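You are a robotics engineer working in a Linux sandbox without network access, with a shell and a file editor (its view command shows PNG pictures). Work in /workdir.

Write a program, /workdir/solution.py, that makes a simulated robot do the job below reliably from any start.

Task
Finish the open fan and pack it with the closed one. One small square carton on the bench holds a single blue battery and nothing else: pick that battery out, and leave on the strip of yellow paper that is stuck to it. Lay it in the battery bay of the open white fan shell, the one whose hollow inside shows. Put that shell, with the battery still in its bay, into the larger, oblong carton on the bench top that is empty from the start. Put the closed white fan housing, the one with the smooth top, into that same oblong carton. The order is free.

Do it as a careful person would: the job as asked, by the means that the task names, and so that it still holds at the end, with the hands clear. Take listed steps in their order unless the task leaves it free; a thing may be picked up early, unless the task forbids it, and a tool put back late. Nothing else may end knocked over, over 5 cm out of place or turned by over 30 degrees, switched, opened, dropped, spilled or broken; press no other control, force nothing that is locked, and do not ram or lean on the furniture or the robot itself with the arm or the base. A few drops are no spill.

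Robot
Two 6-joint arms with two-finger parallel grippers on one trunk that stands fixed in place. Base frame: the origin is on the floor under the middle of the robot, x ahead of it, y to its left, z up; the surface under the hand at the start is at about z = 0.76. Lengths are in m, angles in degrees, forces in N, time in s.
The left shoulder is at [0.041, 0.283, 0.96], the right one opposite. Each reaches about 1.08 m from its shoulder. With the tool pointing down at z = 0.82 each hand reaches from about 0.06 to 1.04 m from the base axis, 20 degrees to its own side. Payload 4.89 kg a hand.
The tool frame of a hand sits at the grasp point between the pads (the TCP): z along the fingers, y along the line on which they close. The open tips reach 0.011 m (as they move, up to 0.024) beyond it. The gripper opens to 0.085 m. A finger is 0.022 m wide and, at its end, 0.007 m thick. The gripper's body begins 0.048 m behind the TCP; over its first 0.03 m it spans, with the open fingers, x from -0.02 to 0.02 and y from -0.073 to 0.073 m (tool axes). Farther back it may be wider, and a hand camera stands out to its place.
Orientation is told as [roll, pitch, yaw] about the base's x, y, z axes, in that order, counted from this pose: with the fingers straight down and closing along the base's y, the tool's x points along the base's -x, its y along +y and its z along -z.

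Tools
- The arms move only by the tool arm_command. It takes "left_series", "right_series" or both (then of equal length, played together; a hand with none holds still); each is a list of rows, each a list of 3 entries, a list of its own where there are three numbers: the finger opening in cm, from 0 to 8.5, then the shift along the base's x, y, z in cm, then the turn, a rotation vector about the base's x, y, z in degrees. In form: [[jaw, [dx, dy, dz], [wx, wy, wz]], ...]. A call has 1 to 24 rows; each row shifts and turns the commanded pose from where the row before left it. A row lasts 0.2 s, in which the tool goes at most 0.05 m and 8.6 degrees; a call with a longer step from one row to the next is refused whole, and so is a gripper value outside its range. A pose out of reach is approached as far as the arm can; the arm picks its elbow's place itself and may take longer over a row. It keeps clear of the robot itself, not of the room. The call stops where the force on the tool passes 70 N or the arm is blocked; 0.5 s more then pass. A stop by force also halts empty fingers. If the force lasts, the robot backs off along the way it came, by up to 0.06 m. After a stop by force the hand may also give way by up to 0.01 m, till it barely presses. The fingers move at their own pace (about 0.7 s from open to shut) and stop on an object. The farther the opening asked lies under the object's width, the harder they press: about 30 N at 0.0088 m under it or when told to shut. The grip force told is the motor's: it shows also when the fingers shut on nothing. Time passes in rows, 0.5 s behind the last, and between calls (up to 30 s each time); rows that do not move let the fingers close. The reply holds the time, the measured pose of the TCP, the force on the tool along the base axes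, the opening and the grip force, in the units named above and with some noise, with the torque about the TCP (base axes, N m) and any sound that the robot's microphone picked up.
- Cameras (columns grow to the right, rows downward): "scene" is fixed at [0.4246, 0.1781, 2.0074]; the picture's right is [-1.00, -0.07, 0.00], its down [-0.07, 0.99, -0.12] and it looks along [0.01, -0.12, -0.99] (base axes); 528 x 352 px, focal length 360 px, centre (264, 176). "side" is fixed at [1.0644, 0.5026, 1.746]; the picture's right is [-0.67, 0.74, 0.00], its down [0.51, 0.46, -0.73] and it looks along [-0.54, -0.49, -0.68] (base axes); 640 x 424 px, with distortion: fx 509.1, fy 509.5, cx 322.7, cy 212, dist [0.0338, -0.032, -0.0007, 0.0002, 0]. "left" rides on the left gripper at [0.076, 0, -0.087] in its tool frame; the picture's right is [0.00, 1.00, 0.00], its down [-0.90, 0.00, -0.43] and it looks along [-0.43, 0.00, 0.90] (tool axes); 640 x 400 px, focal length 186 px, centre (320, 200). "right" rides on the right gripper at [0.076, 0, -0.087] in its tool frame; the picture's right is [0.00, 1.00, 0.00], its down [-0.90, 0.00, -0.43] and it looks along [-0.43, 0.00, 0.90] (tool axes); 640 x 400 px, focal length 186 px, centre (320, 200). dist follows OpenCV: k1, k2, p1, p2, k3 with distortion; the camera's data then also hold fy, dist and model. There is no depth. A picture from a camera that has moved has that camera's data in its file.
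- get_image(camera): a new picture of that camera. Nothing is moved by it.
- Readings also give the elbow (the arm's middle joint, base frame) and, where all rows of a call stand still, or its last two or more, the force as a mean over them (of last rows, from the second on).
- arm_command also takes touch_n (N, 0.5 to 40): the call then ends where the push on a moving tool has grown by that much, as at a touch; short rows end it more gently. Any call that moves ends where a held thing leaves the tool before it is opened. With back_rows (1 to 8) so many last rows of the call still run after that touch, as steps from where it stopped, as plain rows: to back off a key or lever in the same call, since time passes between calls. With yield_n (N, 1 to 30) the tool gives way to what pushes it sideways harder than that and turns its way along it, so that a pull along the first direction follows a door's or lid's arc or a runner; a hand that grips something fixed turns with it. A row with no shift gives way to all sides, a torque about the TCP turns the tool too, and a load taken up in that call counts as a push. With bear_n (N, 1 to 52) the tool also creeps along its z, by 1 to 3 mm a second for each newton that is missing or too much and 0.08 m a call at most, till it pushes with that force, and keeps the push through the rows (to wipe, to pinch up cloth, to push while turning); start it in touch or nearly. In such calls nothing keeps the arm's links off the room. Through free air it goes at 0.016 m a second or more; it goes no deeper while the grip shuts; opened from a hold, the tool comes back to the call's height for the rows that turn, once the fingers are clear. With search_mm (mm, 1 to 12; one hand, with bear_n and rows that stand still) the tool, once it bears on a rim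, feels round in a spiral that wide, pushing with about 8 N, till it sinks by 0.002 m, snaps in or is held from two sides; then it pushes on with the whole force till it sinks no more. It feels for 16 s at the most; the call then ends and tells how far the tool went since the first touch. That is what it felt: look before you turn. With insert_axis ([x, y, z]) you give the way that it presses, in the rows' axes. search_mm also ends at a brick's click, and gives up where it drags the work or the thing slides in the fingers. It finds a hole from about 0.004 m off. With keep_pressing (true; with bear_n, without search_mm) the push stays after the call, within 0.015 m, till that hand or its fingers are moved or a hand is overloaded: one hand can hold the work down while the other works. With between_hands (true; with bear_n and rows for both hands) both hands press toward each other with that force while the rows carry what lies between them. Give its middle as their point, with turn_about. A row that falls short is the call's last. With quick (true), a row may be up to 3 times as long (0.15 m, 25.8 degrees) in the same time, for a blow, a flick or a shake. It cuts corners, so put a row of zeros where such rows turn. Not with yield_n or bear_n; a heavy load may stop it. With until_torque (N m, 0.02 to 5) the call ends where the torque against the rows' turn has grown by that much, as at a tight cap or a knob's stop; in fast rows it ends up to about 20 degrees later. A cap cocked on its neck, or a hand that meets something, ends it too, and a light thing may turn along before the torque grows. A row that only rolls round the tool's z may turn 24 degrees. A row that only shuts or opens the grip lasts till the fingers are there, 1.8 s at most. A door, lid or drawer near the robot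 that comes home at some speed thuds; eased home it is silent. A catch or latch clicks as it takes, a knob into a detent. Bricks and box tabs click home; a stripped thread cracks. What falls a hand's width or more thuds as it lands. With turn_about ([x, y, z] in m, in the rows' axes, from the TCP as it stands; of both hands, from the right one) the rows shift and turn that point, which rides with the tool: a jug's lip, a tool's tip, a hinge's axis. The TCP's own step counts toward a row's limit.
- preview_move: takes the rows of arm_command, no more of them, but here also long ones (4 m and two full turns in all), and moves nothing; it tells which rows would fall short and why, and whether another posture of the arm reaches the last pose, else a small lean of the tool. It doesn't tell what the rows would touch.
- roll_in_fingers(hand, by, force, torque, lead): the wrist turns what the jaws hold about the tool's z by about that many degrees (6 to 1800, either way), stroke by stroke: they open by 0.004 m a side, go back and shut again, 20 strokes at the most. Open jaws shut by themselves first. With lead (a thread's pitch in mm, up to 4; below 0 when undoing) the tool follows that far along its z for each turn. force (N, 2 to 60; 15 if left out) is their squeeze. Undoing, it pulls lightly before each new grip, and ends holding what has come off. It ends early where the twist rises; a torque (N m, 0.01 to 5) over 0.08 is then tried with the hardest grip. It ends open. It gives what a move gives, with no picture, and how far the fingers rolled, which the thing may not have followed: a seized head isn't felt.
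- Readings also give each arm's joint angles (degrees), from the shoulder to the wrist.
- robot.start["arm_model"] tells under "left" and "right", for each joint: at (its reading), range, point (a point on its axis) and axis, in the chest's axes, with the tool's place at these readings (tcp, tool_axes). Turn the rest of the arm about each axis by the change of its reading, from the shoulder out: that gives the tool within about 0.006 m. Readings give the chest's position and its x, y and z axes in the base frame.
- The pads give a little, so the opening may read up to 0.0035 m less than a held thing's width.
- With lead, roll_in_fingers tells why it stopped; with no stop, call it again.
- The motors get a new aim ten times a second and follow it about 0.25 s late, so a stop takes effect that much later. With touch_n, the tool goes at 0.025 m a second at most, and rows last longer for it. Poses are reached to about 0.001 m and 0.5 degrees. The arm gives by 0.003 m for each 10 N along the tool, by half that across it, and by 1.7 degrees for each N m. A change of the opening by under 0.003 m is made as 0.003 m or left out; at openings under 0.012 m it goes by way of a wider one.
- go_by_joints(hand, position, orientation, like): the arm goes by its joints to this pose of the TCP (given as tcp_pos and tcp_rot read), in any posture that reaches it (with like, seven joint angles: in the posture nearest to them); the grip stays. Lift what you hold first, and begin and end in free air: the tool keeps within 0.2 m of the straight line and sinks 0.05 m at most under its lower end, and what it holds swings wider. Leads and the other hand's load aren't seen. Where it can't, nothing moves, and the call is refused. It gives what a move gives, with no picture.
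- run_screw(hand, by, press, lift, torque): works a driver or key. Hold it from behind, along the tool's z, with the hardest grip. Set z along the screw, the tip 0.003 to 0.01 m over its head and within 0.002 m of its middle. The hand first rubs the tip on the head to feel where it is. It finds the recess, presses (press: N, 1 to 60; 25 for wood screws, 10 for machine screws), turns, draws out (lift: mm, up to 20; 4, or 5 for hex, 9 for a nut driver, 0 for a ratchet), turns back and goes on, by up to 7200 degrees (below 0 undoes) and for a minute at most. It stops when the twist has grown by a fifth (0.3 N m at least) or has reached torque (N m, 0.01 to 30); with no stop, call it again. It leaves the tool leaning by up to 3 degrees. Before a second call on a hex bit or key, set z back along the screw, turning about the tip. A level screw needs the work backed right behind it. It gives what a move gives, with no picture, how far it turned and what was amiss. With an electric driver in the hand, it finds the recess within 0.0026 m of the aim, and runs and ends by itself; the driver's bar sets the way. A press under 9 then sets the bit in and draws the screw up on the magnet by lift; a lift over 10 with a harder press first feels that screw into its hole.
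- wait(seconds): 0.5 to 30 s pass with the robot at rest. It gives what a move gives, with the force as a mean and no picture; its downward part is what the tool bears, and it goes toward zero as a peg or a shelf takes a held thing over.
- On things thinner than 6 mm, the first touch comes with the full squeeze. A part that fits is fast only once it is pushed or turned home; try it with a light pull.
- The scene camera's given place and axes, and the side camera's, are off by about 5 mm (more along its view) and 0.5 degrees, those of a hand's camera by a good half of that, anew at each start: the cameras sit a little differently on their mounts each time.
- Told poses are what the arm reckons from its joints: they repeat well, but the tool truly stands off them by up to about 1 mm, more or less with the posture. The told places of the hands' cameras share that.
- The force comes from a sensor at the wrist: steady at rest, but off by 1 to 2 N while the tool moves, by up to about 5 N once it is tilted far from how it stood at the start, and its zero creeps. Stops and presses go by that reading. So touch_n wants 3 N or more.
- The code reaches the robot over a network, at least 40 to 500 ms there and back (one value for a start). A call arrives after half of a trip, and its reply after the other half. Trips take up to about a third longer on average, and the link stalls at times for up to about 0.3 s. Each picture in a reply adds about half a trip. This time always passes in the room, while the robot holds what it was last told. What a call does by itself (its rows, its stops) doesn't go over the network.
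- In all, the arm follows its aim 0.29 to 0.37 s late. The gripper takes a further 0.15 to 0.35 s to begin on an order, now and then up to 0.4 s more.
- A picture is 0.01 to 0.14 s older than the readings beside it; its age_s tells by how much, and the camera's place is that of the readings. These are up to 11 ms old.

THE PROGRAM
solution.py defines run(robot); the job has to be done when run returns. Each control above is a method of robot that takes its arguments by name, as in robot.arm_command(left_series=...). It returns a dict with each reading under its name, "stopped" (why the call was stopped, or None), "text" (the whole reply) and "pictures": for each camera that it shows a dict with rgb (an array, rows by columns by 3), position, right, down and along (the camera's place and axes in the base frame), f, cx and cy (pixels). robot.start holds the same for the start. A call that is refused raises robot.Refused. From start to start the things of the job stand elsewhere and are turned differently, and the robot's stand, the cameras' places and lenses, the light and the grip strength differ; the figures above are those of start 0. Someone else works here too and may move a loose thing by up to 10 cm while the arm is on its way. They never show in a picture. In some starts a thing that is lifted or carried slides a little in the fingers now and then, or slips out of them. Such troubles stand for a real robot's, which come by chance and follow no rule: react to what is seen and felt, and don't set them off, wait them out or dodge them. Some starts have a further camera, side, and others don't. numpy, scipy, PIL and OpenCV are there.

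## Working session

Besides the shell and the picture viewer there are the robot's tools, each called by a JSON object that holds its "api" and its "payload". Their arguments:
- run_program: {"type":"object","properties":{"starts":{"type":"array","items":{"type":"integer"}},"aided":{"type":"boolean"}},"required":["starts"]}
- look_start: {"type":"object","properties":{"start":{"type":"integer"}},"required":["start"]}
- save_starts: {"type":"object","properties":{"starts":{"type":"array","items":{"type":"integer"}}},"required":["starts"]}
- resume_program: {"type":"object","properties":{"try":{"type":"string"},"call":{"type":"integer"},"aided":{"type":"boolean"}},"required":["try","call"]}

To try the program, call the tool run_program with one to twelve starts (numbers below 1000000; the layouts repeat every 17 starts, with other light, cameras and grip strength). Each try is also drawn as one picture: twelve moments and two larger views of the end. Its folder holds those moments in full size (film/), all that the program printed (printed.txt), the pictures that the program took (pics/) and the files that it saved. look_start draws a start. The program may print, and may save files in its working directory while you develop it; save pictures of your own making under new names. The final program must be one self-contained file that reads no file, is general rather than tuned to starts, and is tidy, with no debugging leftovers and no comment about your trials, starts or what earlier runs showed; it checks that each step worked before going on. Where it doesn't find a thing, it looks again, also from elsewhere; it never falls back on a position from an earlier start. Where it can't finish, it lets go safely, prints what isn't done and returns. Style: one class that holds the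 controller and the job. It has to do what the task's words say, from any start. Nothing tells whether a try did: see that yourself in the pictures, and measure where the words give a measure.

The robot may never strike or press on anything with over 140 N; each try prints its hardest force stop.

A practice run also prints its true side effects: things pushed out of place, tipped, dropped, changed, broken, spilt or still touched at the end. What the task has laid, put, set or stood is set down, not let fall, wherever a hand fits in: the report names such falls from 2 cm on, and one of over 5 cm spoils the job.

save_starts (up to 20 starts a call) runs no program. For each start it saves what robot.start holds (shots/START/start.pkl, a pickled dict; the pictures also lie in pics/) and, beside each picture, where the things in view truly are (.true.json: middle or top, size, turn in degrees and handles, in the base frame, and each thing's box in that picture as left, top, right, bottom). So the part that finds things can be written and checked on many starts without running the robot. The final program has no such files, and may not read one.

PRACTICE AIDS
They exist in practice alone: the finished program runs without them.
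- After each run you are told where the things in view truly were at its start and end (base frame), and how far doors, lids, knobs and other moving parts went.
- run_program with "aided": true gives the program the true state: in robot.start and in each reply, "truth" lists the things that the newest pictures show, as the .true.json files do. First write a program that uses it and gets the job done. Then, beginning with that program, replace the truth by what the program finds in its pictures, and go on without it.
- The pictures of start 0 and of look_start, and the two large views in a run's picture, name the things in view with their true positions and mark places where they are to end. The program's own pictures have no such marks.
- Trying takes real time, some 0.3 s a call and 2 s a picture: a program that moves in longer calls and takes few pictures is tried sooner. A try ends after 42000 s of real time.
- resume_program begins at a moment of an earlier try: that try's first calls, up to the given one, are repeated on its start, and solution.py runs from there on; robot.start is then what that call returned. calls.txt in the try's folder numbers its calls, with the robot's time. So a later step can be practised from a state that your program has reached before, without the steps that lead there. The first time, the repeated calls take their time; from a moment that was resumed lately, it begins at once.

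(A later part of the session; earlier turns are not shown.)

{"api": "run_program", "payload": {"starts": [102,103,104,106], "aided": true}}

```text
start 102: the program ran to its end; ended at 240 s after 116 calls; force stops 0; side effects: none; picture: runs/016_start102/film.png
truly, at the start (base frame, m): taped coiled-lead battery middle [0.401, -0.24, 0.774], turned 0.0 degrees; battery bay top [0.42, -0.01, 0.762], turned 0.0 degrees; fan shell middle [0.427, -0.016, 0.773], turned 0.0 degrees; torn carton middle [0.368, 0.321, 0.797], turned 114.0 degrees; closed fan housing middle [0.867, -0.276, 0.771], turned -73.0 degrees; small carton middle [0.385, -0.205, 0.798], turned -88.0 degrees; battery lead middle [0.589, -0.269, 0.763]; battery middle [0.585, -0.12, 0.769], turned -96.0 degrees; fan wheel middle [0.497, -0.01, 0.772], turned to 0.0 degrees (shut 0.0, open 360.0)
truly, at the end (base frame, m): taped coiled-lead battery middle [0.397, 0.346, 0.776], turned -37.0 degrees; battery bay top [0.397, 0.348, 0.766], turned -36.0 degrees; fan shell middle [0.4, 0.34, 0.777], turned -36.0 degrees; torn carton middle [0.368, 0.321, 0.797], turned 114.0 degrees; closed fan housing middle [0.335, 0.303, 0.777], turned 144.0 degrees
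truly, parts that move: fan wheel turns from 0 (shut) to 360 (open) degrees: 0 at the start, -0.6 to 0.5 on the way, 0 at the end; fan wheel turns from 0 (shut) to 360 (open) degrees: -0.9 at the start, -0.9 to -0.9 on the way, -0.9 at the end; fan wheel turns from 0 (shut) to 360 (open) degrees: 0.5 at the start, 0.5 to 0.5 on the way, 0.5 at the end; fan wheel turns from 0 (shut) to 360 (open) degrees: -1.8 at the start, -1.8 to -1.8 on the way, -1.8 at the end; fan wheel turns from 0 (shut) to 360 (open) degrees: -1.8 at the start, -1.8 to -1.8 on the way, -1.8 at the end; fan wheel turns from 0 (shut) to 360 (open) degrees: -1.8 at the start, -1.8 to -1.8 on the way, -1.8 at the end; fan wheel turns from 0 (shut) to 360 (open) degrees: -1.8 at the start, -1.8 to -1.8 on the way, -1.8 at the end; fan wheel turns from 0 (shut) to 360 (open) degrees: -1.8 at the start, -1.8 to -1.8 on the way, -1.8 at the end
Setback: the fingers didn't get hold of the shell.
Done: the fan is finished and packed.

start 103: the program ran to its end; ended at 161 s after 80 calls; force stops 0; side effects: none; picture: runs/016_start103/film.png
truly, at the start (base frame, m): taped coiled-lead battery middle [0.401, -0.24, 0.774], turned 0.0 degrees; battery bay top [0.42, -0.01, 0.762], turned 0.0 degrees; fan shell middle [0.427, -0.016, 0.773], turned 0.0 degrees; torn carton middle [0.486, 0.206, 0.797], turned -173.0 degrees; closed fan housing middle [0.688, -0.148, 0.772], turned 57.0 degrees; small carton middle [0.385, -0.205, 0.798], turned -88.0 degrees; battery lead middle [0.589, -0.269, 0.763]; battery middle [0.585, -0.12, 0.769], turned -96.0 degrees; fan wheel middle [0.497, -0.01, 0.772], turned to 0.0 degrees (shut 0.0, open 360.0); release sheet middle [0.44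, -0.503, 0.76], its own corners [[0.392, -0.4, 0.76], [0.351, -0.575, 0.761], [0.488, -0.606, 0.762], [0.528, -0.431, 0.76]], 100% lying open; battery middle [0.491, -0.543, 0.769], turned -5.0 degrees
truly, at the end (base frame, m): taped coiled-lead battery middle [0.446, 0.325, 0.776], turned 34.0 degrees; battery bay top [0.444, 0.325, 0.766], turned 37.0 degrees; fan shell middle [0.453, 0.324, 0.777], turned 37.0 degrees; torn carton middle [0.459, 0.288, 0.797], turned -173.0 degrees; closed fan housing middle [0.466, 0.251, 0.777], turned -143.0 degrees
truly, parts that move: fan wheel turns from 0 (shut) to 360 (open) degrees: 0 at the start, -0.2 to 0 on the way, 0 at the end; fan wheel turns from 0 (shut) to 360 (open) degrees: 0 at the start, 0 to 0 on the way, 0 at the end; fan wheel turns from 0 (shut) to 360 (open) degrees: -0 at the start, -0 to -0 on the way, -0 at the end; fan wheel turns from 0 (shut) to 360 (open) degrees: -0.2 at the start, -0.2 to -0.2 on the way, -0.2 at the end; fan wheel turns from 0 (shut) to 360 (open) degrees: -0.2 at the start, -0.2 to -0.2 on the way, -0.2 at the end; fan wheel turns from 0 (shut) to 360 (open) degrees: -0.7 at the start, -0.7 to -0.7 on the way, -0.7 at the end; fan wheel turns from 0 (shut) to 360 (open) degrees: -0.2 at the start, -0.2 to -0.2 on the way, -0.2 at the end; fan wheel turns from 0 (shut) to 360 (open) degrees: -1.4 at the start, -1.4 to -1.4 on the way, -1.4 at the end
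Done: the fan is finished and packed.

start 104: the program ran to its end; ended at 179 s after 78 calls; force stops 0; side effects: none; picture: runs/016_start104/film.png
truly, at the start (base frame, m): taped coiled-lead battery middle [0.402, -0.24, 0.774], turned 0.0 degrees; battery bay top [0.421, -0.01, 0.762], turned 0.0 degrees; fan shell middle [0.428, -0.016, 0.773], turned 0.0 degrees; torn carton middle [0.425, 0.295, 0.797], turned 142.0 degrees; closed fan housing middle [0.695, -0.521, 0.772], turned -116.0 degrees; battery lead middle [0.589, -0.269, 0.763]; small carton middle [0.385, -0.205, 0.798], turned -88.0 degrees; fan wheel middle [0.497, -0.01, 0.772], turned to 0.0 degrees (shut 0.0, open 360.0); battery middle [0.585, -0.12, 0.769], turned -96.0 degrees; release sheet middle [0.44, -0.503, 0.76], its own corners [[0.392, -0.4, 0.76], [0.352, -0.575, 0.761], [0.488, -0.606, 0.762], [0.528, -0.431, 0.76]], 100% lying open; battery middle [0.491, -0.543, 0.769], turned -5.0 degrees; battery lead middle [0.584, -0.537, 0.762]; battery middle [0.494, -0.572, 0.769], turned 6.0 degrees
truly, at the end (base frame, m): taped coiled-lead battery middle [0.438, 0.33, 0.776], turned -8.0 degrees; battery bay top [0.438, 0.333, 0.766], turned -8.0 degrees; fan shell middle [0.445, 0.326, 0.777], turned -8.0 degrees; torn carton middle [0.425, 0.295, 0.797], turned 142.0 degrees; closed fan housing middle [0.403, 0.264, 0.777], turned 172.0 degrees
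truly, parts that move: fan wheel turns from 0 (shut) to 360 (open) degrees: 0 at the start, 0 to 0.8 on the way, 0.8 at the end; fan wheel turns from 0 (shut) to 360 (open) degrees: 0 at the start, 0 to 0 on the way, 0 at the end; fan wheel turns from 0 (shut) to 360 (open) degrees: 0 at the start, 0 to 0 on the way, 0 at the end; fan wheel turns from 0 (shut) to 360 (open) degrees: 1.7 at the start, 1.7 to 1.7 on the way, 1.7 at the end; fan wheel turns from 0 (shut) to 360 (open) degrees: 0.3 at the start, 0.3 to 0.3 on the way, 0.3 at the end; fan wheel turns from 0 (shut) to 360 (open) degrees: 1.7 at the start, 1.7 to 1.7 on the way, 1.7 at the end; fan wheel turns from 0 (shut) to 360 (open) degrees: 1.7 at the start, 1.7 to 1.7 on the way, 1.7 at the end; fan wheel turns from 0 (shut) to 360 (open) degrees: 1.7 at the start, 1.7 to 1.7 on the way, 1.7 at the end
Done: the fan is finished and packed.

start 106: the program ran to its end; ended at 183 s after 89 calls; force stops 0; side effects: none; picture: runs/016_start106/film.png
truly, at the start (base frame, m): taped coiled-lead battery middle [0.401, -0.24, 0.774], turned 0.0 degrees; battery bay top [0.42, -0.01, 0.762], turned 0.0 degrees; fan shell middle [0.427, -0.016, 0.773], turned 0.0 degrees; torn carton middle [0.37, 0.349, 0.797], turned 72.0 degrees; closed fan housing middle [0.805, -0.166, 0.772], turned -3.0 degrees; battery lead middle [0.589, -0.269, 0.763]; battery middle [0.585, -0.12, 0.769], turned -96.0 degrees; small carton middle [0.385, -0.205, 0.798], turned -88.0 degrees; fan wheel middle [0.497, -0.01, 0.772], turned to 0.0 degrees (shut 0.0, open 360.0)
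truly, at the end (base frame, m): taped coiled-lead battery middle [0.409, 0.35, 0.776], turned -79.0 degrees; battery bay top [0.409, 0.348, 0.766], turned -78.0 degrees; fan shell middle [0.405, 0.34, 0.777], turned -78.0 degrees; torn carton middle [0.37, 0.349, 0.797], turned 72.0 degrees; closed fan housing middle [0.333, 0.358, 0.777], turned 101.0 degrees
truly, parts that move: fan wheel turns from 0 (shut) to 360 (open) degrees: 0 at the start, 0 to 0.5 on the way, 0.3 at the end; fan wheel turns from 0 (shut) to 360 (open) degrees: 0 at the start, 0 to 0 on the way, 0 at the end; fan wheel turns from 0 (shut) to 360 (open) degrees: -0 at the start, -0 to -0 on the way, -0 at the end; fan wheel turns from 0 (shut) to 360 (open) degrees: 0.2 at the start, 0.2 to 0.2 on the way, 0.2 at the end; fan wheel turns from 0 (shut) to 360 (open) degrees: 0.5 at the start, 0.5 to 0.5 on the way, 0.5 at the end; fan wheel turns from 0 (shut) to 360 (open) degrees: 0.1 at the start, 0.1 to 0.1 on the way, 0.1 at the end; fan wheel turns from 0 (shut) to 360 (open) degrees: 0.1 at the start, 0.1 to 0.1 on the way, 0.1 at the end; fan wheel turns from 0 (shut) to 360 (open) degrees: 0.1 at the start, 0.1 to 0.1 on the way, 0.1 at the end
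Done: the fan is finished and packed.
```

```bash
cd /workdir; ls; ls runs | tail -20; wc -l dev/part*.py
```

```text
dev
pics
runs
shots
solution.py
start0
013_start102
013_start103
013_start104
013_start105
013_start109
013_start15
014_start105
014_start109
014_start110
014_start15
015_start107
015_start11
015_start14
015_start15
015_start6
015_start8
016_start102
016_start103
016_start104
016_start106
   412 dev/part1.py
   412 dev/part1_v015.py
   136 dev/part2.py
   136 dev/part2_v015.py
   647 dev/part3.py
   594 dev/part3_v015.py
  2337 total
```

```bash
cd /workdir; cat dev/part3.py
```

```text
# --------------------------------------------------------------------------------------------------- job

PARTS = ("shell", "housing")
TRAVEL_Z = RIM_Z + 28 * MM            # the fingers and their load cross the bench at this height
POISE = frame((0, 0, 28 * MM))        # a last approach begins this far back along the fingers
SURVEY = [(0.46, -0.22), (0.46, 0.16), (0.78, -0.35), (0.76, -0.05), (0.72, -0.62), (0.42, 0.40), (0.72, 0.28),
          (0.40, -0.50), (0.30, 0.0)]
SURVEY_Z = 1.10
MATCH = 0.75                          # share of a shape's edges that have to show in a picture
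ROOMY = 8 * MM                        # more clearance than this isn't worth a less liked grip
SEAT = frame((-2.5 * MM, 0, 11 * MM))  # the battery's pose in the shell
HANDOVER = (0.42, 0, 1.30)            # where one hand passes a thing to the other
MAX_SETBACKS, MAX_CENTRINGS = 16, 4


class FanPacker:
    """Drives the arms, keeps track of the things and does the job. A step that fails raises RuntimeError."""

    def __init__(self, robot):
        self.robot = robot
        self.readings = robot.start
        self.hand = "left"            # the hand at work; the other one waits high up
        self.opening = FULLY_OPEN
        self.mounts = {}              # calibrated offsets of the hand cameras
        self.shapes = {"shell": FAN, "housing": FAN, "battery": BATTERY, **CARTONS}
        self.poses = {}               # where each thing was last seen
        self.fallen = set()           # things that slipped out of the fingers and may lie any way
        self.other_batteries = []
        self.free_spot = None         # where the shell lay on the bench
        self.load = None
        self.centrings = 0
        self.done = {"battery": False, "shell": False, "housing": False}

    # ------------------------------------------------------------------------------------------- the job

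    def work(self):
        for _ in range(MAX_SETBACKS):
            try:
                self.finish_job()
                break
            except (RuntimeError, self.robot.Refused) as setback:
                print(f"Setback: {setback}.")
        try:
            self.withdraw()
        except (RuntimeError, self.robot.Refused) as setback:
            print(f"Setback while withdrawing: {setback}.")
        goals = {"battery": "the battery isn't in the shell's bay", "shell": "the shell isn't in the oblong carton",
                 "housing": "the housing isn't in the oblong carton"}
        missing = [goals[name] for name, done in self.done.items() if not done]
        print(f"Not done: {'; '.join(missing)}." if missing else "Done: the fan is finished and packed.")

    def finish_job(self):
        """Move one thing after the other, and look at the results before each, till nothing is left to do."""
        if not self.mounts:
            self.use("right")
        self.look_around([name for name in (*PARTS, *CARTONS) if name not in self.poses])
        for _ in range(10):
            if not self.load:
                name = self.next_thing()
                if name is None:
                    return
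                if self.choose_grip(name, SIDES).room < -2 * MM:
                    self.drag_clear(name)
                    continue
                self.pick(name)
            if self.load.name == "battery":
                self.lay_battery()
            elif self.load.name == "shell" and not self.done["battery"]:
                self.right_shell()
            else:
                self.pack_part()
        raise RuntimeError("things don't stay where they are put")

    def next_thing(self):
        """Look at how far the job is. Gives the thing to move next, freshly located, or None at the end."""
        self.find("oblong carton")
        self.done["battery"] = self.battery_seated(self.find("shell"))
        while self.done["battery"] and self.centre_battery():
            self.done["battery"] = self.battery_seated(self.find("shell"))
        self.done["shell"] = self.packed("shell")
        if not self.done["battery"]:
            if self.shapes["shell"] is FAN_BACK or tilt_of(self.poses["shell"]) > 6 * DEG:
                return "shell"
            if "battery" not in self.poses:
                self.spot(self.find("square carton"), "battery")
            self.find("battery")
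            return "battery"
        if self.wants_packing("shell"):
            return "shell"
        self.find("housing")
        self.done["housing"] = self.packed("housing")
        return "housing" if self.wants_packing("housing") else None

    def wants_packing(self, name):
        """A fan part that has fallen into the carton is laid down anew too, if it is easy to take."""
        return not self.done[name] or name in self.fallen and self.choose_grip(name, SIDES).room > 2 * MM

    def battery_seated(self, view):
        """Whether the picture shows a battery between the ribs of the shell's bay."""
        seat = self.poses["shell"] @ SEAT
        for pose in lying_batteries(view, lambda point: seat[2, 3]):
            ends = in_frame(seat, placed(pose, np.outer([-1, 1], [BATTERY_LENGTH / 2, 0, 0])))
            if self.shapes["shell"] is FAN and abs(ends[:, 0].mean()) < 18 * MM and np.abs(ends[:, 1]).max() < 6.5 * MM:
                self.poses["battery"] = pose
                return True
        return False

    def packed(self, name):
        """Whether a fan part lies wholly within the oblong carton and under its rim."""
        body = placed(self.poses[name], self.shapes[name].body)
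        beyond = beyond_walls("oblong carton", self.poses["oblong carton"], body)
        return beyond.max() < 0 and body[:, 2].max() + FAN_TOP[1][-1] < RIM_Z

    def pick(self, name):
        choice = self.choose_grip(name, SIDES)
        if choice.hand != self.hand:
            self.use(choice.hand)
            self.find(name)
            choice = self.choose_grip(name, [self.hand])
        if choice.room < -5 * MM:
            raise RuntimeError(f"there is no room for the fingers round the {name}")
        grip = choice.grip
        self.opening = grip.opening
        self.travel(self.raised(self.poses[name] @ grip.pose @ POISE))
        self.lower(self.poses[name] @ grip.pose @ POISE)
        if name != "battery":
            self.confirm(name)
        askew = name == "battery" and self.on_shell(self.poses[name][:3, 3])
        self.lower(self.poses[name] @ grip.pose, spare=15 * MM if askew else 3 * MM)
        self.take_hold(name, grip)
        if name == "shell" and self.free_spot is None:
            self.free_spot = self.poses[name]
        self.done[name] = False
        self.fallen.discard(name)
        self.rise()

    def take_hold(self, name, grip):
        self.set_opening(grip.width - SQUEEZE)
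        if not self.gripping() or abs(self.reading("gripper_width") - grip.width) > 6 * MM:
            self.set_opening(grip.opening)
            raise RuntimeError(f"the fingers didn't get hold of the {name}")
        self.load = SimpleNamespace(name=name, pose=grip.pose, width=grip.width, origin=self.poses[name])

    def lay_battery(self):
        """Let go of the battery as deep in the bay as the fingers go without wedging in the shell."""
        self.find("shell")
        self.travel(self.raised(self.release_pose()))
        self.lower(frame((0, 0, 20 * MM)) @ self.release_pose())
        self.confirm("shell")
        self.lower(self.release_pose(), spare=4 * MM)
        self.let_go()

    def centre_battery(self):
        """Slide a battery that sticks out of its bay at one end back into it. Tells whether that was tried."""
        seat, battery = self.poses["shell"] @ SEAT, self.poses["battery"]
        along = in_frame(seat, battery[:3, 3])[0]
        if abs(along) < 4 * MM or self.centrings == MAX_CENTRINGS:
            return False
        self.centrings += 1
        self.slide("shell", placed(seat, (along, 0, BATTERY_RADIUS)), -along * seat[:3, 0], push=3)
        return True

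    def drag_clear(self, name):
        """Draw a thing away from what it lies against, to where the fingers have room round it."""
        pose = self.poses[name]
        shifts = np.array([frame(yaw=yaw)[:3, 0] * way for way in MM * np.array([15, 30, 45, 60])
                           for yaw in DEG * np.arange(0, 360, 15)])
        room = clearance([frame(shift) @ pose for shift in shifts],
                         self.carried_points(name, self.shapes[name].grips[0]), self.obstacles(pose, name))
        shift = shifts[np.argmax(room.clip(None, 2 * ROOMY) - 0.05 * np.linalg.norm(shifts, axis=1))]
        top = pose[:3, 3] + (0, 0, BATTERY_RADIUS) if name == "battery" else placed(pose, FAN_MIDDLE)
        self.slide(name, top, shift, push=6)
        self.note(name, frame(shift) @ pose)

    def slide(self, name, top, shift, push):
        """Press the shut fingertips with push (N) on a point of a thing and take it along by a shift."""
        poses = [frame(top, yaw_of(self.poses[name]) + turn, pitch, roll) @ frame((0, 0, tip_reach(0)))
                 for turn in DEG * np.arange(0, 360, 90) for pitch in DEG * np.array([0, -10, 10])
                 for roll in DEG * np.array([0, -10, 10])]
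        start = self.roomiest_pose(poses, 0, name)
        self.set_opening(0)
        self.travel(self.raised(start))
        self.lower(frame((0, 0, 12 * MM)) @ start)
        self.move(frame((0, 0, -6 * MM)) @ start, pace=1.5 * MM, touch_n=3)
        self.move(frame(shift) @ self.hand_pose(), pace=max(2 * MM, np.linalg.norm(shift) / 12), bear_n=push)
        self.rise()

    def right_shell(self):
        """Lay the held shell, which had fallen, flat and face up on the bench to take its battery again."""
        if self.shapes["shell"] is FAN_BACK:
            self.turn_over()
        self.spot(self.look_from([frame((*self.free_spot[:2, 3], 1.0), yaw) for yaw in (0, np.pi)]), "battery")
        self.set_down(self.places_on_bench())

    def turn_over(self):
        """Pass the shell, which is held by its back, to the other hand, which takes its face from underneath."""
        giver, given = self.hand, self.load
        taker = "left" if giver == "right" else "right"
        side = SIDES[taker]
        upright = frame(HANDOVER, arm_posture(taker, frame(HANDOVER))[2] + side * 90 * DEG)
        upturned = upright @ frame(roll=-side * 145 * DEG)
        self.look(upturned @ frame(roll=np.pi))
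        face = self.load_pose() @ frame((0, 0, FAN_TOP[1][-1]), roll=np.pi)
        grip = min((grip for grip in FAN.grips if abs(grip.pose[0, 3] - given.pose[0, 3]) > 32 * MM),
                   key=lambda grip: grip.cost - 0.05 * np.sum((face @ grip.pose * upturned)[:3, :3]))
        aside = frame((0.2, 0.3 * side, -0.08))
        way = [aside @ upright, aside @ upturned, face @ grip.pose @ frame((0, 0, 0.08))]

        self.hand, self.opening, self.load = taker, grip.opening, None
        try:
            for pose in way:
                self.move(pose)
            self.move(face @ grip.pose, pace=10 * MM, touch_n=6)
            self.take_hold("shell", grip)
        except RuntimeError:
            for pose in way[::-1]:
                self.move(pose)
            self.park()
            self.hand, self.opening, self.load = giver, given.width - SQUEEZE, given
            raise
        taken, self.shapes["shell"] = self.load, FAN
        self.hand, self.load = giver, None
        self.set_opening(FULLY_OPEN)
        self.move(self.hand_pose() @ frame((0, 0, 0.06)), pace=15 * MM)
        self.park()
        self.hand, self.opening, self.load = taker, taken.width - SQUEEZE, taken
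        for pose in way[1::-1]:
            self.move(pose, pace=35 * MM)

    def pack_part(self):
        """Set the held fan part down in the oblong carton, or where another grip can take it on."""
        for _ in range(4):
            carton = self.poses["oblong carton"]
            goal = self.place_in_carton(self.load.name, self.load)
            view = self.look(drawn_in(self.hand, self.raised(goal @ self.load.pose)))
            if not self.spot(view, "oblong carton"):
                self.look_around(["oblong carton"])
            if apart(carton, self.poses["oblong carton"]) < 15 * MM:
                break
        else:
            raise RuntimeError("the oblong carton doesn't stay in its place")
        for name in PARTS:
            if name != self.load.name and self.inside("oblong carton", self.poses[name]):
                self.spot(view, name)
        self.set_down([self.place_in_carton(self.load.name, self.load), *self.places_on_bench()])

    def set_down(self, places):
        """Lower the load till it touches, at the first of these places that is free and in reach, and let go."""
        points = self.carried_points(self.load.name, self.load)
        for place in places:
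            goal = place @ self.load.pose
            room = clearance([place], points, self.obstacles(place, self.load.name))[0]
            if room > -3 * MM and self.gets_to(self.hand, goal):
                self.travel(self.raised(goal))
                self.lower(frame((0, 0, 8 * MM)) @ goal)
                self.move(frame((0, 0, -8 * MM)) @ goal, pace=1.2 * MM, touch_n=3)
                self.let_go()
                return
        raise RuntimeError(f"there is no free place in reach for the {self.load.name}")

    def let_go(self):
        name, width = self.load.name, self.load.width
        self.unload()
        self.set_opening(width + LEEWAY)
        if self.gripping():
            raise RuntimeError(f"the fingers don't come free of the {name}")
        self.rise()

    def withdraw(self):
        """Put back what is still held and take the hand out of the way."""
        if self.load:
            self.travel(self.raised(self.load.origin @ self.load.pose))
            self.move(self.load.origin @ self.load.pose, pace=5 * MM, touch_n=4)
            self.let_go()
        self.park()

    # ------------------------------------------------------------------------------------------ planning

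    def inside(self, carton, pose):
        return carton in self.poses and beyond_walls(carton, self.poses[carton], pose[:3, 3]) < 0

    def floor_z(self, pose):
        return BENCH_Z + CARD * any(self.inside(carton, pose) for carton in CARTONS)

    def on_shell(self, point):
        shell = self.poses["shell"]
        return fan_obstacle(self.shapes["shell"], shell)(np.array([(*point[:2], shell[2, 3])]))[0] < 0

    def battery_z(self, point):
        """The height of the axis of a battery that lies at this point, other than in the bay."""
        return self.floor_z(frame(point)) + BATTERY_RADIUS + (10 * MM if self.on_shell(point) else MM)

    def obstacles(self, place, handled):
        """What stands in the way of a hand that works on a thing at this place."""
        batteries = list(self.other_batteries)
        if handled == "battery":
            parts = [name for name in PARTS if name != "shell" or not self.on_shell(place[:3, 3])]
        else:
< truncated lines 301-358 >
...      if self.inside("oblong carton", self.poses["housing" if name == "shell" else "shell"]):
            poses = poses_around(carton @ frame((0, 0, CARD)), MM * np.arange(-60, 61, 12), DEG * np.arange(0, 360, 10))
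            guesses = poses[np.argsort(-clearance(poses, points[::3], obstacles))[:6]]
            return roomiest_near([*guesses, *(carton @ SLOTS)], points, obstacles)
        near, far = sorted(carton @ SLOTS, key=lambda slot: arm_posture("right", slot)[0])
        return roomiest_near([far], points, obstacles + [fan_obstacle(FAN, near)])

    def places_on_bench(self):
        """Poses for the held fan part round the spot where the shell first lay, the roomiest first."""
        poses = poses_around(self.free_spot, MM * np.arange(-60, 61, 30), DEG * np.arange(0, 360, 45))
        room = clearance(poses, self.carried_points(self.load.name, self.load),
                         self.obstacles(self.free_spot, self.load.name)).clip(None, 3 * ROOMY)
        return poses[np.argsort([0.05 * apart(pose, self.free_spot) for pose in poses] - room)]

    def release_pose(self):
        """The hand's pose that holds the battery level over its seat, with the fingertips at the shell's rim."""
        shell = self.poses["shell"]
        points = gripper_points(self.load.width + LEEWAY)
        poses = [shell @ SEAT @ frame(yaw=yaw, roll=roll) @ self.load.pose
                 for yaw in (0, np.pi) for roll in DEG * np.arange(-20, 21, 5)]
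        poses = [frame((0, 0, shell[2, 3] + 19 * MM - placed(pose, points)[:, 2].min())) @ pose for pose in poses]
        return self.roomiest_pose(poses, self.load.width + LEEWAY, "shell")

    def roomiest_pose(self, poses, opening, name):
        """Of the hand's poses over a thing, one in reach that has room and leans little."""
        room = clearance(poses, gripper_points(opening), self.obstacles(self.poses[name], name)).clip(None, 3 * MM)
        choices = [(space - 30 * MM * tilt_of(pose) - 0.3 * MM * abs(arm_posture(self.hand, pose)[1]), pose)
                   for space, pose in zip(room, poses) if space > -3 * MM and self.gets_to(self.hand, pose)]
        if not choices:
            raise RuntimeError(f"the {self.hand} hand can't get at the {name}")
        return max(choices, key=lambda choice: choice[0])[1]

    # ------------------------------------------------------------------------------------------- looking

    def find(self, name):
        """Locate a thing from right above it, searching where it has gone. Gives that close picture."""
        for _ in range(4):
            if name in self.poses:
                expected = self.poses[name]
                view = self.look_from(self.viewpoints(name))
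                if self.spot(view, name):
                    if apart(expected, self.poses[name]) < 20 * MM:
                        return view
                    continue
            self.look_around([name])
        raise RuntimeError(f"the {name} can't be made out from close by")

    def viewpoints(self, name):
        """Poses of the hand from which its camera sees a thing whole and nearly from straight above."""
        pose = self.poses[name]
        if name in CARTONS:
            z, ahead, turns = 0.97, 0.015, np.arange(4) * np.pi / 2
        else:
            z, ahead, turns = 0.89, 0.06 if name == "battery" else 0.04, (0, np.pi)
        z = max(z, pose[2, 3] + 0.12)
        return [frame((*pose[:2, 3], z), yaw_of(pose) + turn) @ frame((ahead, 0, 0)) for turn in turns]

    def look_around(self, names):
        """Look from high up, first where the things were and then over the whole bench, till all are seen."""
        spots = [self.poses[name][:2, 3] for name in names if name in self.poses] + SURVEY
        for yaw, z in ((0, SURVEY_Z), (50 * DEG, SURVEY_Z - 0.1)):
            for spot in spots:
                if not names:
                    return
                view = self.look_from([frame((*spot, z), yaw)])
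                names = [name for name in names if not self.spot(view, name)]
        if names:
            raise RuntimeError(f"nowhere to be seen: the {', the '.join(names)}")

    def look_from(self, viewpoints):
        """A picture from the easiest of these poses, by the other hand if this one is free and falls far short."""
        def effort(hand, pose):
            return apart(pose, drawn_in(hand, pose)) + 0.01 * abs(arm_posture(hand, pose)[1])

        if not self.load:
            self.use(min(SIDES, key=lambda hand: min(effort(hand, pose) for pose in viewpoints)
                         + 0.08 * (hand != self.hand)))
            self.opening = FULLY_OPEN
        return self.look(drawn_in(self.hand, min(viewpoints, key=lambda pose: effort(self.hand, pose))))

    def look(self, pose=None):
        """A picture by the hand's camera. It also shows how the load sits in the fingers."""
        if pose is not None:
            self.travel(pose)
        picture = self.robot.get_image(camera=self.hand)["pictures"][self.hand]
        view = make_view(picture, self.mounts.get(self.hand, np.zeros(6)), self.hand_pose(),
                         self.reading("gripper_width"))
        if self.load:
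            self.measure_load(view)
        return view

    def measure_load(self, view):
        shape = self.shapes[self.load.name]
        pose = held_battery(view, self.load_pose()) if shape is BATTERY else held_fan(view, shape, self.load_pose())
        if pose is not None:
            self.load.pose = np.linalg.inv(pose) @ self.hand_pose()
        hide(view, placed(self.load_pose(), shape.points))

    def confirm(self, name):
        """Check from just above a fan part that it still lies there, and take its pose from this picture."""
        expected = self.poses[name]
        if not self.spot(self.look(), name) or apart(expected, self.poses[name]) > 6 * MM:
            raise RuntimeError(f"the {name} isn't where it was")

    def spot(self, view, name):
        """Look for a thing in a picture, first where it was. Notes its pose and tells whether it is there."""
        if name == "battery":
            return self.spot_battery(view)
        for shape, guess, least_shown in self.guesses(view, name):
            pose = self.recognise(view, name, shape, guess, least_shown)
            if pose is not None:
                self.shapes[name] = shape
                self.note(name, pose)
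                return True
        return False

    def guesses(self, view, name):
        """Shapes and rough poses that a thing may have in a picture, and how much of it has to show there."""
        if name in self.poses:
            yield self.shapes[name], self.poses[name], 0.3
        shapes = [FAN, FAN_BACK] if name in self.fallen else [self.shapes[name]]
        for z, shape in itertools.product([BENCH_Z, BENCH_Z + 0.04][:len(shapes)], shapes):
            for guess in search(view, shape, z, 4):
                yield shape, guess, 0.6

    def recognise(self, view, name, shape, guess, least_shown):
        """The thing's pose if the picture shows it near the guess, else None."""
        z = BENCH_Z if name in CARTONS else self.floor_z(guess)
        fit = refine(view, shape, frame((*guess[:2, 3], z), yaw_of(guess)))
        if name in self.fallen and fit.match < 0.9:   # it may lie on something, or lean on it
            leaning = refine(view, shape, guess, ANY_WAY, (10, 8, 6, 4, 2, 2))
            if leaning.match > fit.match + 0.15:
                fit = leaning
        height = fit.pose[2, 3] - z
        if abs(height) < 6 * MM and tilt_of(fit.pose) < 6 * DEG:
            fit.pose = frame((*fit.pose[:2, 3], z), yaw_of(fit.pose))
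        if (fit.match < MATCH or fit.shown < least_shown or tilt_of(fit.pose) > 50 * DEG
                or not -15 * MM < height < (0.1 if name in self.fallen else 15 * MM)):
            return None
        if name in CARTONS:
            wrong = card_share(view, fit.pose, shape.half) < (0.3 if name in self.poses else 0.8)
        elif shape is FAN_BACK:
            wrong = fit.match < 0.85 or any(apart(fit.pose, self.poses[other]) < 0.03 for other in PARTS if other != name)
        else:
            shade = hollow_shade(view, fit.pose)
            wrong = shade > 0.8 if name == "shell" else shade < 0.8
        return None if wrong else fit.pose

    def spot_battery(self, view):
        """The battery is the single one in the square carton; later, the nearest one that isn't another."""
        found = [pose for pose in lying_batteries(view, self.battery_z)
                 if all(apart(pose, other) > 0.03 for other in self.other_batteries)]
        if "battery" in self.poses:
            last = self.poses["battery"]
            ours = sorted((pose for pose in found if apart(pose, last) < 0.25), key=lambda pose: apart(pose, last))[:1]
        else:
            ours = [pose for pose in found if self.inside("square carton", pose)]
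        if len(ours) != 1:
            return False
        self.poses["battery"] = ours[0]
        self.other_batteries += [pose for pose in found if pose is not ours[0]]
        return True

    def note(self, name, pose):
        """Keep a thing's new pose. What lay in it is expected to have gone along."""
        if name in CARTONS and name in self.poses:
            old = self.poses[name]
            pose = pose @ frame(yaw=np.pi * (pose[:3, 0] @ old[:3, 0] < 0))
            if apart(old, pose) > 10 * MM:
                for other in [other for other in self.poses if other not in CARTONS]:
                    if self.inside(name, self.poses[other]):
                        self.poses[other] = pose @ np.linalg.inv(old) @ self.poses[other]
        if name == "shell" and self.done["battery"]:
            self.poses["battery"] = pose @ SEAT
        self.poses[name] = pose

    def calibrate_camera(self):
        """Find how the camera sits on its mount, from three pictures of the shell with the hand turned."""
        shell = self.poses.pop("shell")
        self.opening = FULLY_OPEN
        above = frame((*shell[:2, 3], 0.89))
        straight = arm_posture(self.hand, above)[2]
        yaw = yaw_of(shell) + np.pi * (abs(wrapped(yaw_of(shell) - straight)) > np.pi / 2)
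        views = [self.look(drawn_in(self.hand, above @ frame(yaw=yaw + turn) @ frame((0.055, 0, 0))))
                 for turn in DEG * np.array([-80, 0, 80])]
        mount, shell, match = calibrate(views, shell)
        if match < MATCH:
            raise RuntimeError("the pictures for calibrating the camera don't agree")
        self.mounts[self.hand], self.poses["shell"] = mount, shell

    # -------------------------------------------------------------------------------------------- moving

    def reading(self, name):
        return self.readings[f"{self.hand}_{name}"]

    def hand_pose(self):
        return frame(self.reading("tcp_pos"), *np.radians(self.reading("tcp_rot"))[::-1])

    def gripping(self):
        return self.reading("grasp_force") > 3

    def use(self, hand):
        """Make this the hand at work, with the other one out of its way and its camera calibrated."""
        if hand != self.hand:
            self.park()
            self.hand = hand
        if hand not in self.mounts and "shell" in self.poses and "shell" not in self.fallen:
            self.calibrate_camera()

    def park(self):
        self.rise()
        self.opening = FULLY_OPEN
        pose = self.hand_pose()
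        if pose[2, 3] < 1.0:
            self.move(drawn_in(self.hand, frame((*pose[:2, 3], 1.0), yaw_of(pose))))
        self.move(frame((0.42, 0.45 * SIDES[self.hand], 1.42)))

    def rise(self):
        """Come up to the travelling height; empty fingers first back away along their length."""
        pose = self.hand_pose()
        if pose[2, 3] < self.raised(pose)[2, 3] - 10 * MM:
            opening = self.opening
            if not self.load:
                self.opening = self.reading("gripper_width")
                pose = pose @ POISE
                self.move(pose, pace=15 * MM)
            self.move(self.raised(pose), pace=25 * MM)
            self.opening = opening

    def travel(self, goal):
        self.rise()
        self.move(goal, pace=35 * MM if self.load else 48 * MM)

    def lower(self, goal, spare=3 * MM):
        """Go down to a pose, feeling for anything in the way; a touch within spare of it is no hindrance."""
        if apart(self.hand_pose(), goal) > 25 * MM:
            raise RuntimeError("the arm can't get over its aim")
        self.move(goal, pace=10 * MM, touch_n=4)
        if self.hand_pose()[2, 3] > goal[2, 3] + spare or apart(self.hand_pose(), goal) > 4 * MM:
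            raise RuntimeError("the hand was held up on its way down")

    def move(self, goal, pace=48 * MM, **feel):
        """Go straight to a pose by at most pace a row, turning the way that the wrist allows.

        feel holds arm_command's options for contact. A move without them eases in and out.
        """
        ends = []
        for pose in (self.hand_pose(), goal):
            roll, pitch, _ = Rotation.from_matrix(pose[:3, :3]).as_euler("xyz")
            ends.append(np.r_[pose[:3, 3], roll, pitch, sum(arm_posture(self.hand, pose)[1:])])
        change = ends[1] - ends[0]
        rows = max(np.linalg.norm(change[:3]) / pace, np.linalg.norm(change[3:]) / (8 * DEG), 1) * (1 if feel else 1.5)
        calls = int(np.ceil(rows / 24))
        share = np.linspace(0, 1, int(np.ceil(rows / calls)) + 1)
        if not feel:
            share = share ** 2 * (3 - 2 * share)
        for call in range(calls):
            path = ends[0] + change * (call + share[:, None]) / calls
            turns = Rotation.from_euler("xyz", path[:, 3:])
            stopped = self.play(np.diff(path[:, :3], axis=0), (turns[1:] * turns[:-1].inv()).as_rotvec(), **feel)
            if stopped and feel:
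                return
            if stopped:
                raise RuntimeError(f"the arm stopped ({stopped})")

    def set_opening(self, opening):
        self.opening = opening
        self.play(np.zeros((4, 3)), np.zeros((4, 3)))

    def play(self, shifts, turns, **feel):
        """Send one call to the arm and check that the load is still there. Gives why the call stopped, or None."""
        jaw = float(100 * min(self.opening, FULLY_OPEN))
        rows = [[jaw, (100 * shift).tolist(), (turn / DEG).tolist()] for shift, turn in zip(shifts, turns)]
        self.readings = self.robot.arm_command(**{f"{self.hand}_series": rows}, **feel)
        if self.load and not self.gripping():
            name = self.load.name
            self.fallen.add(name)
            self.unload()
            raise RuntimeError(f"the {name} slipped out of the fingers")
        return self.readings["stopped"]

    def unload(self):
        """Note that the load now lies under the hand."""
        pose = self.load_pose()
        self.note(self.load.name, frame((*pose[:2, 3], self.floor_z(pose)), yaw_of(pose)))
        self.load = None


def run(robot):
    FanPacker(robot).work()
```

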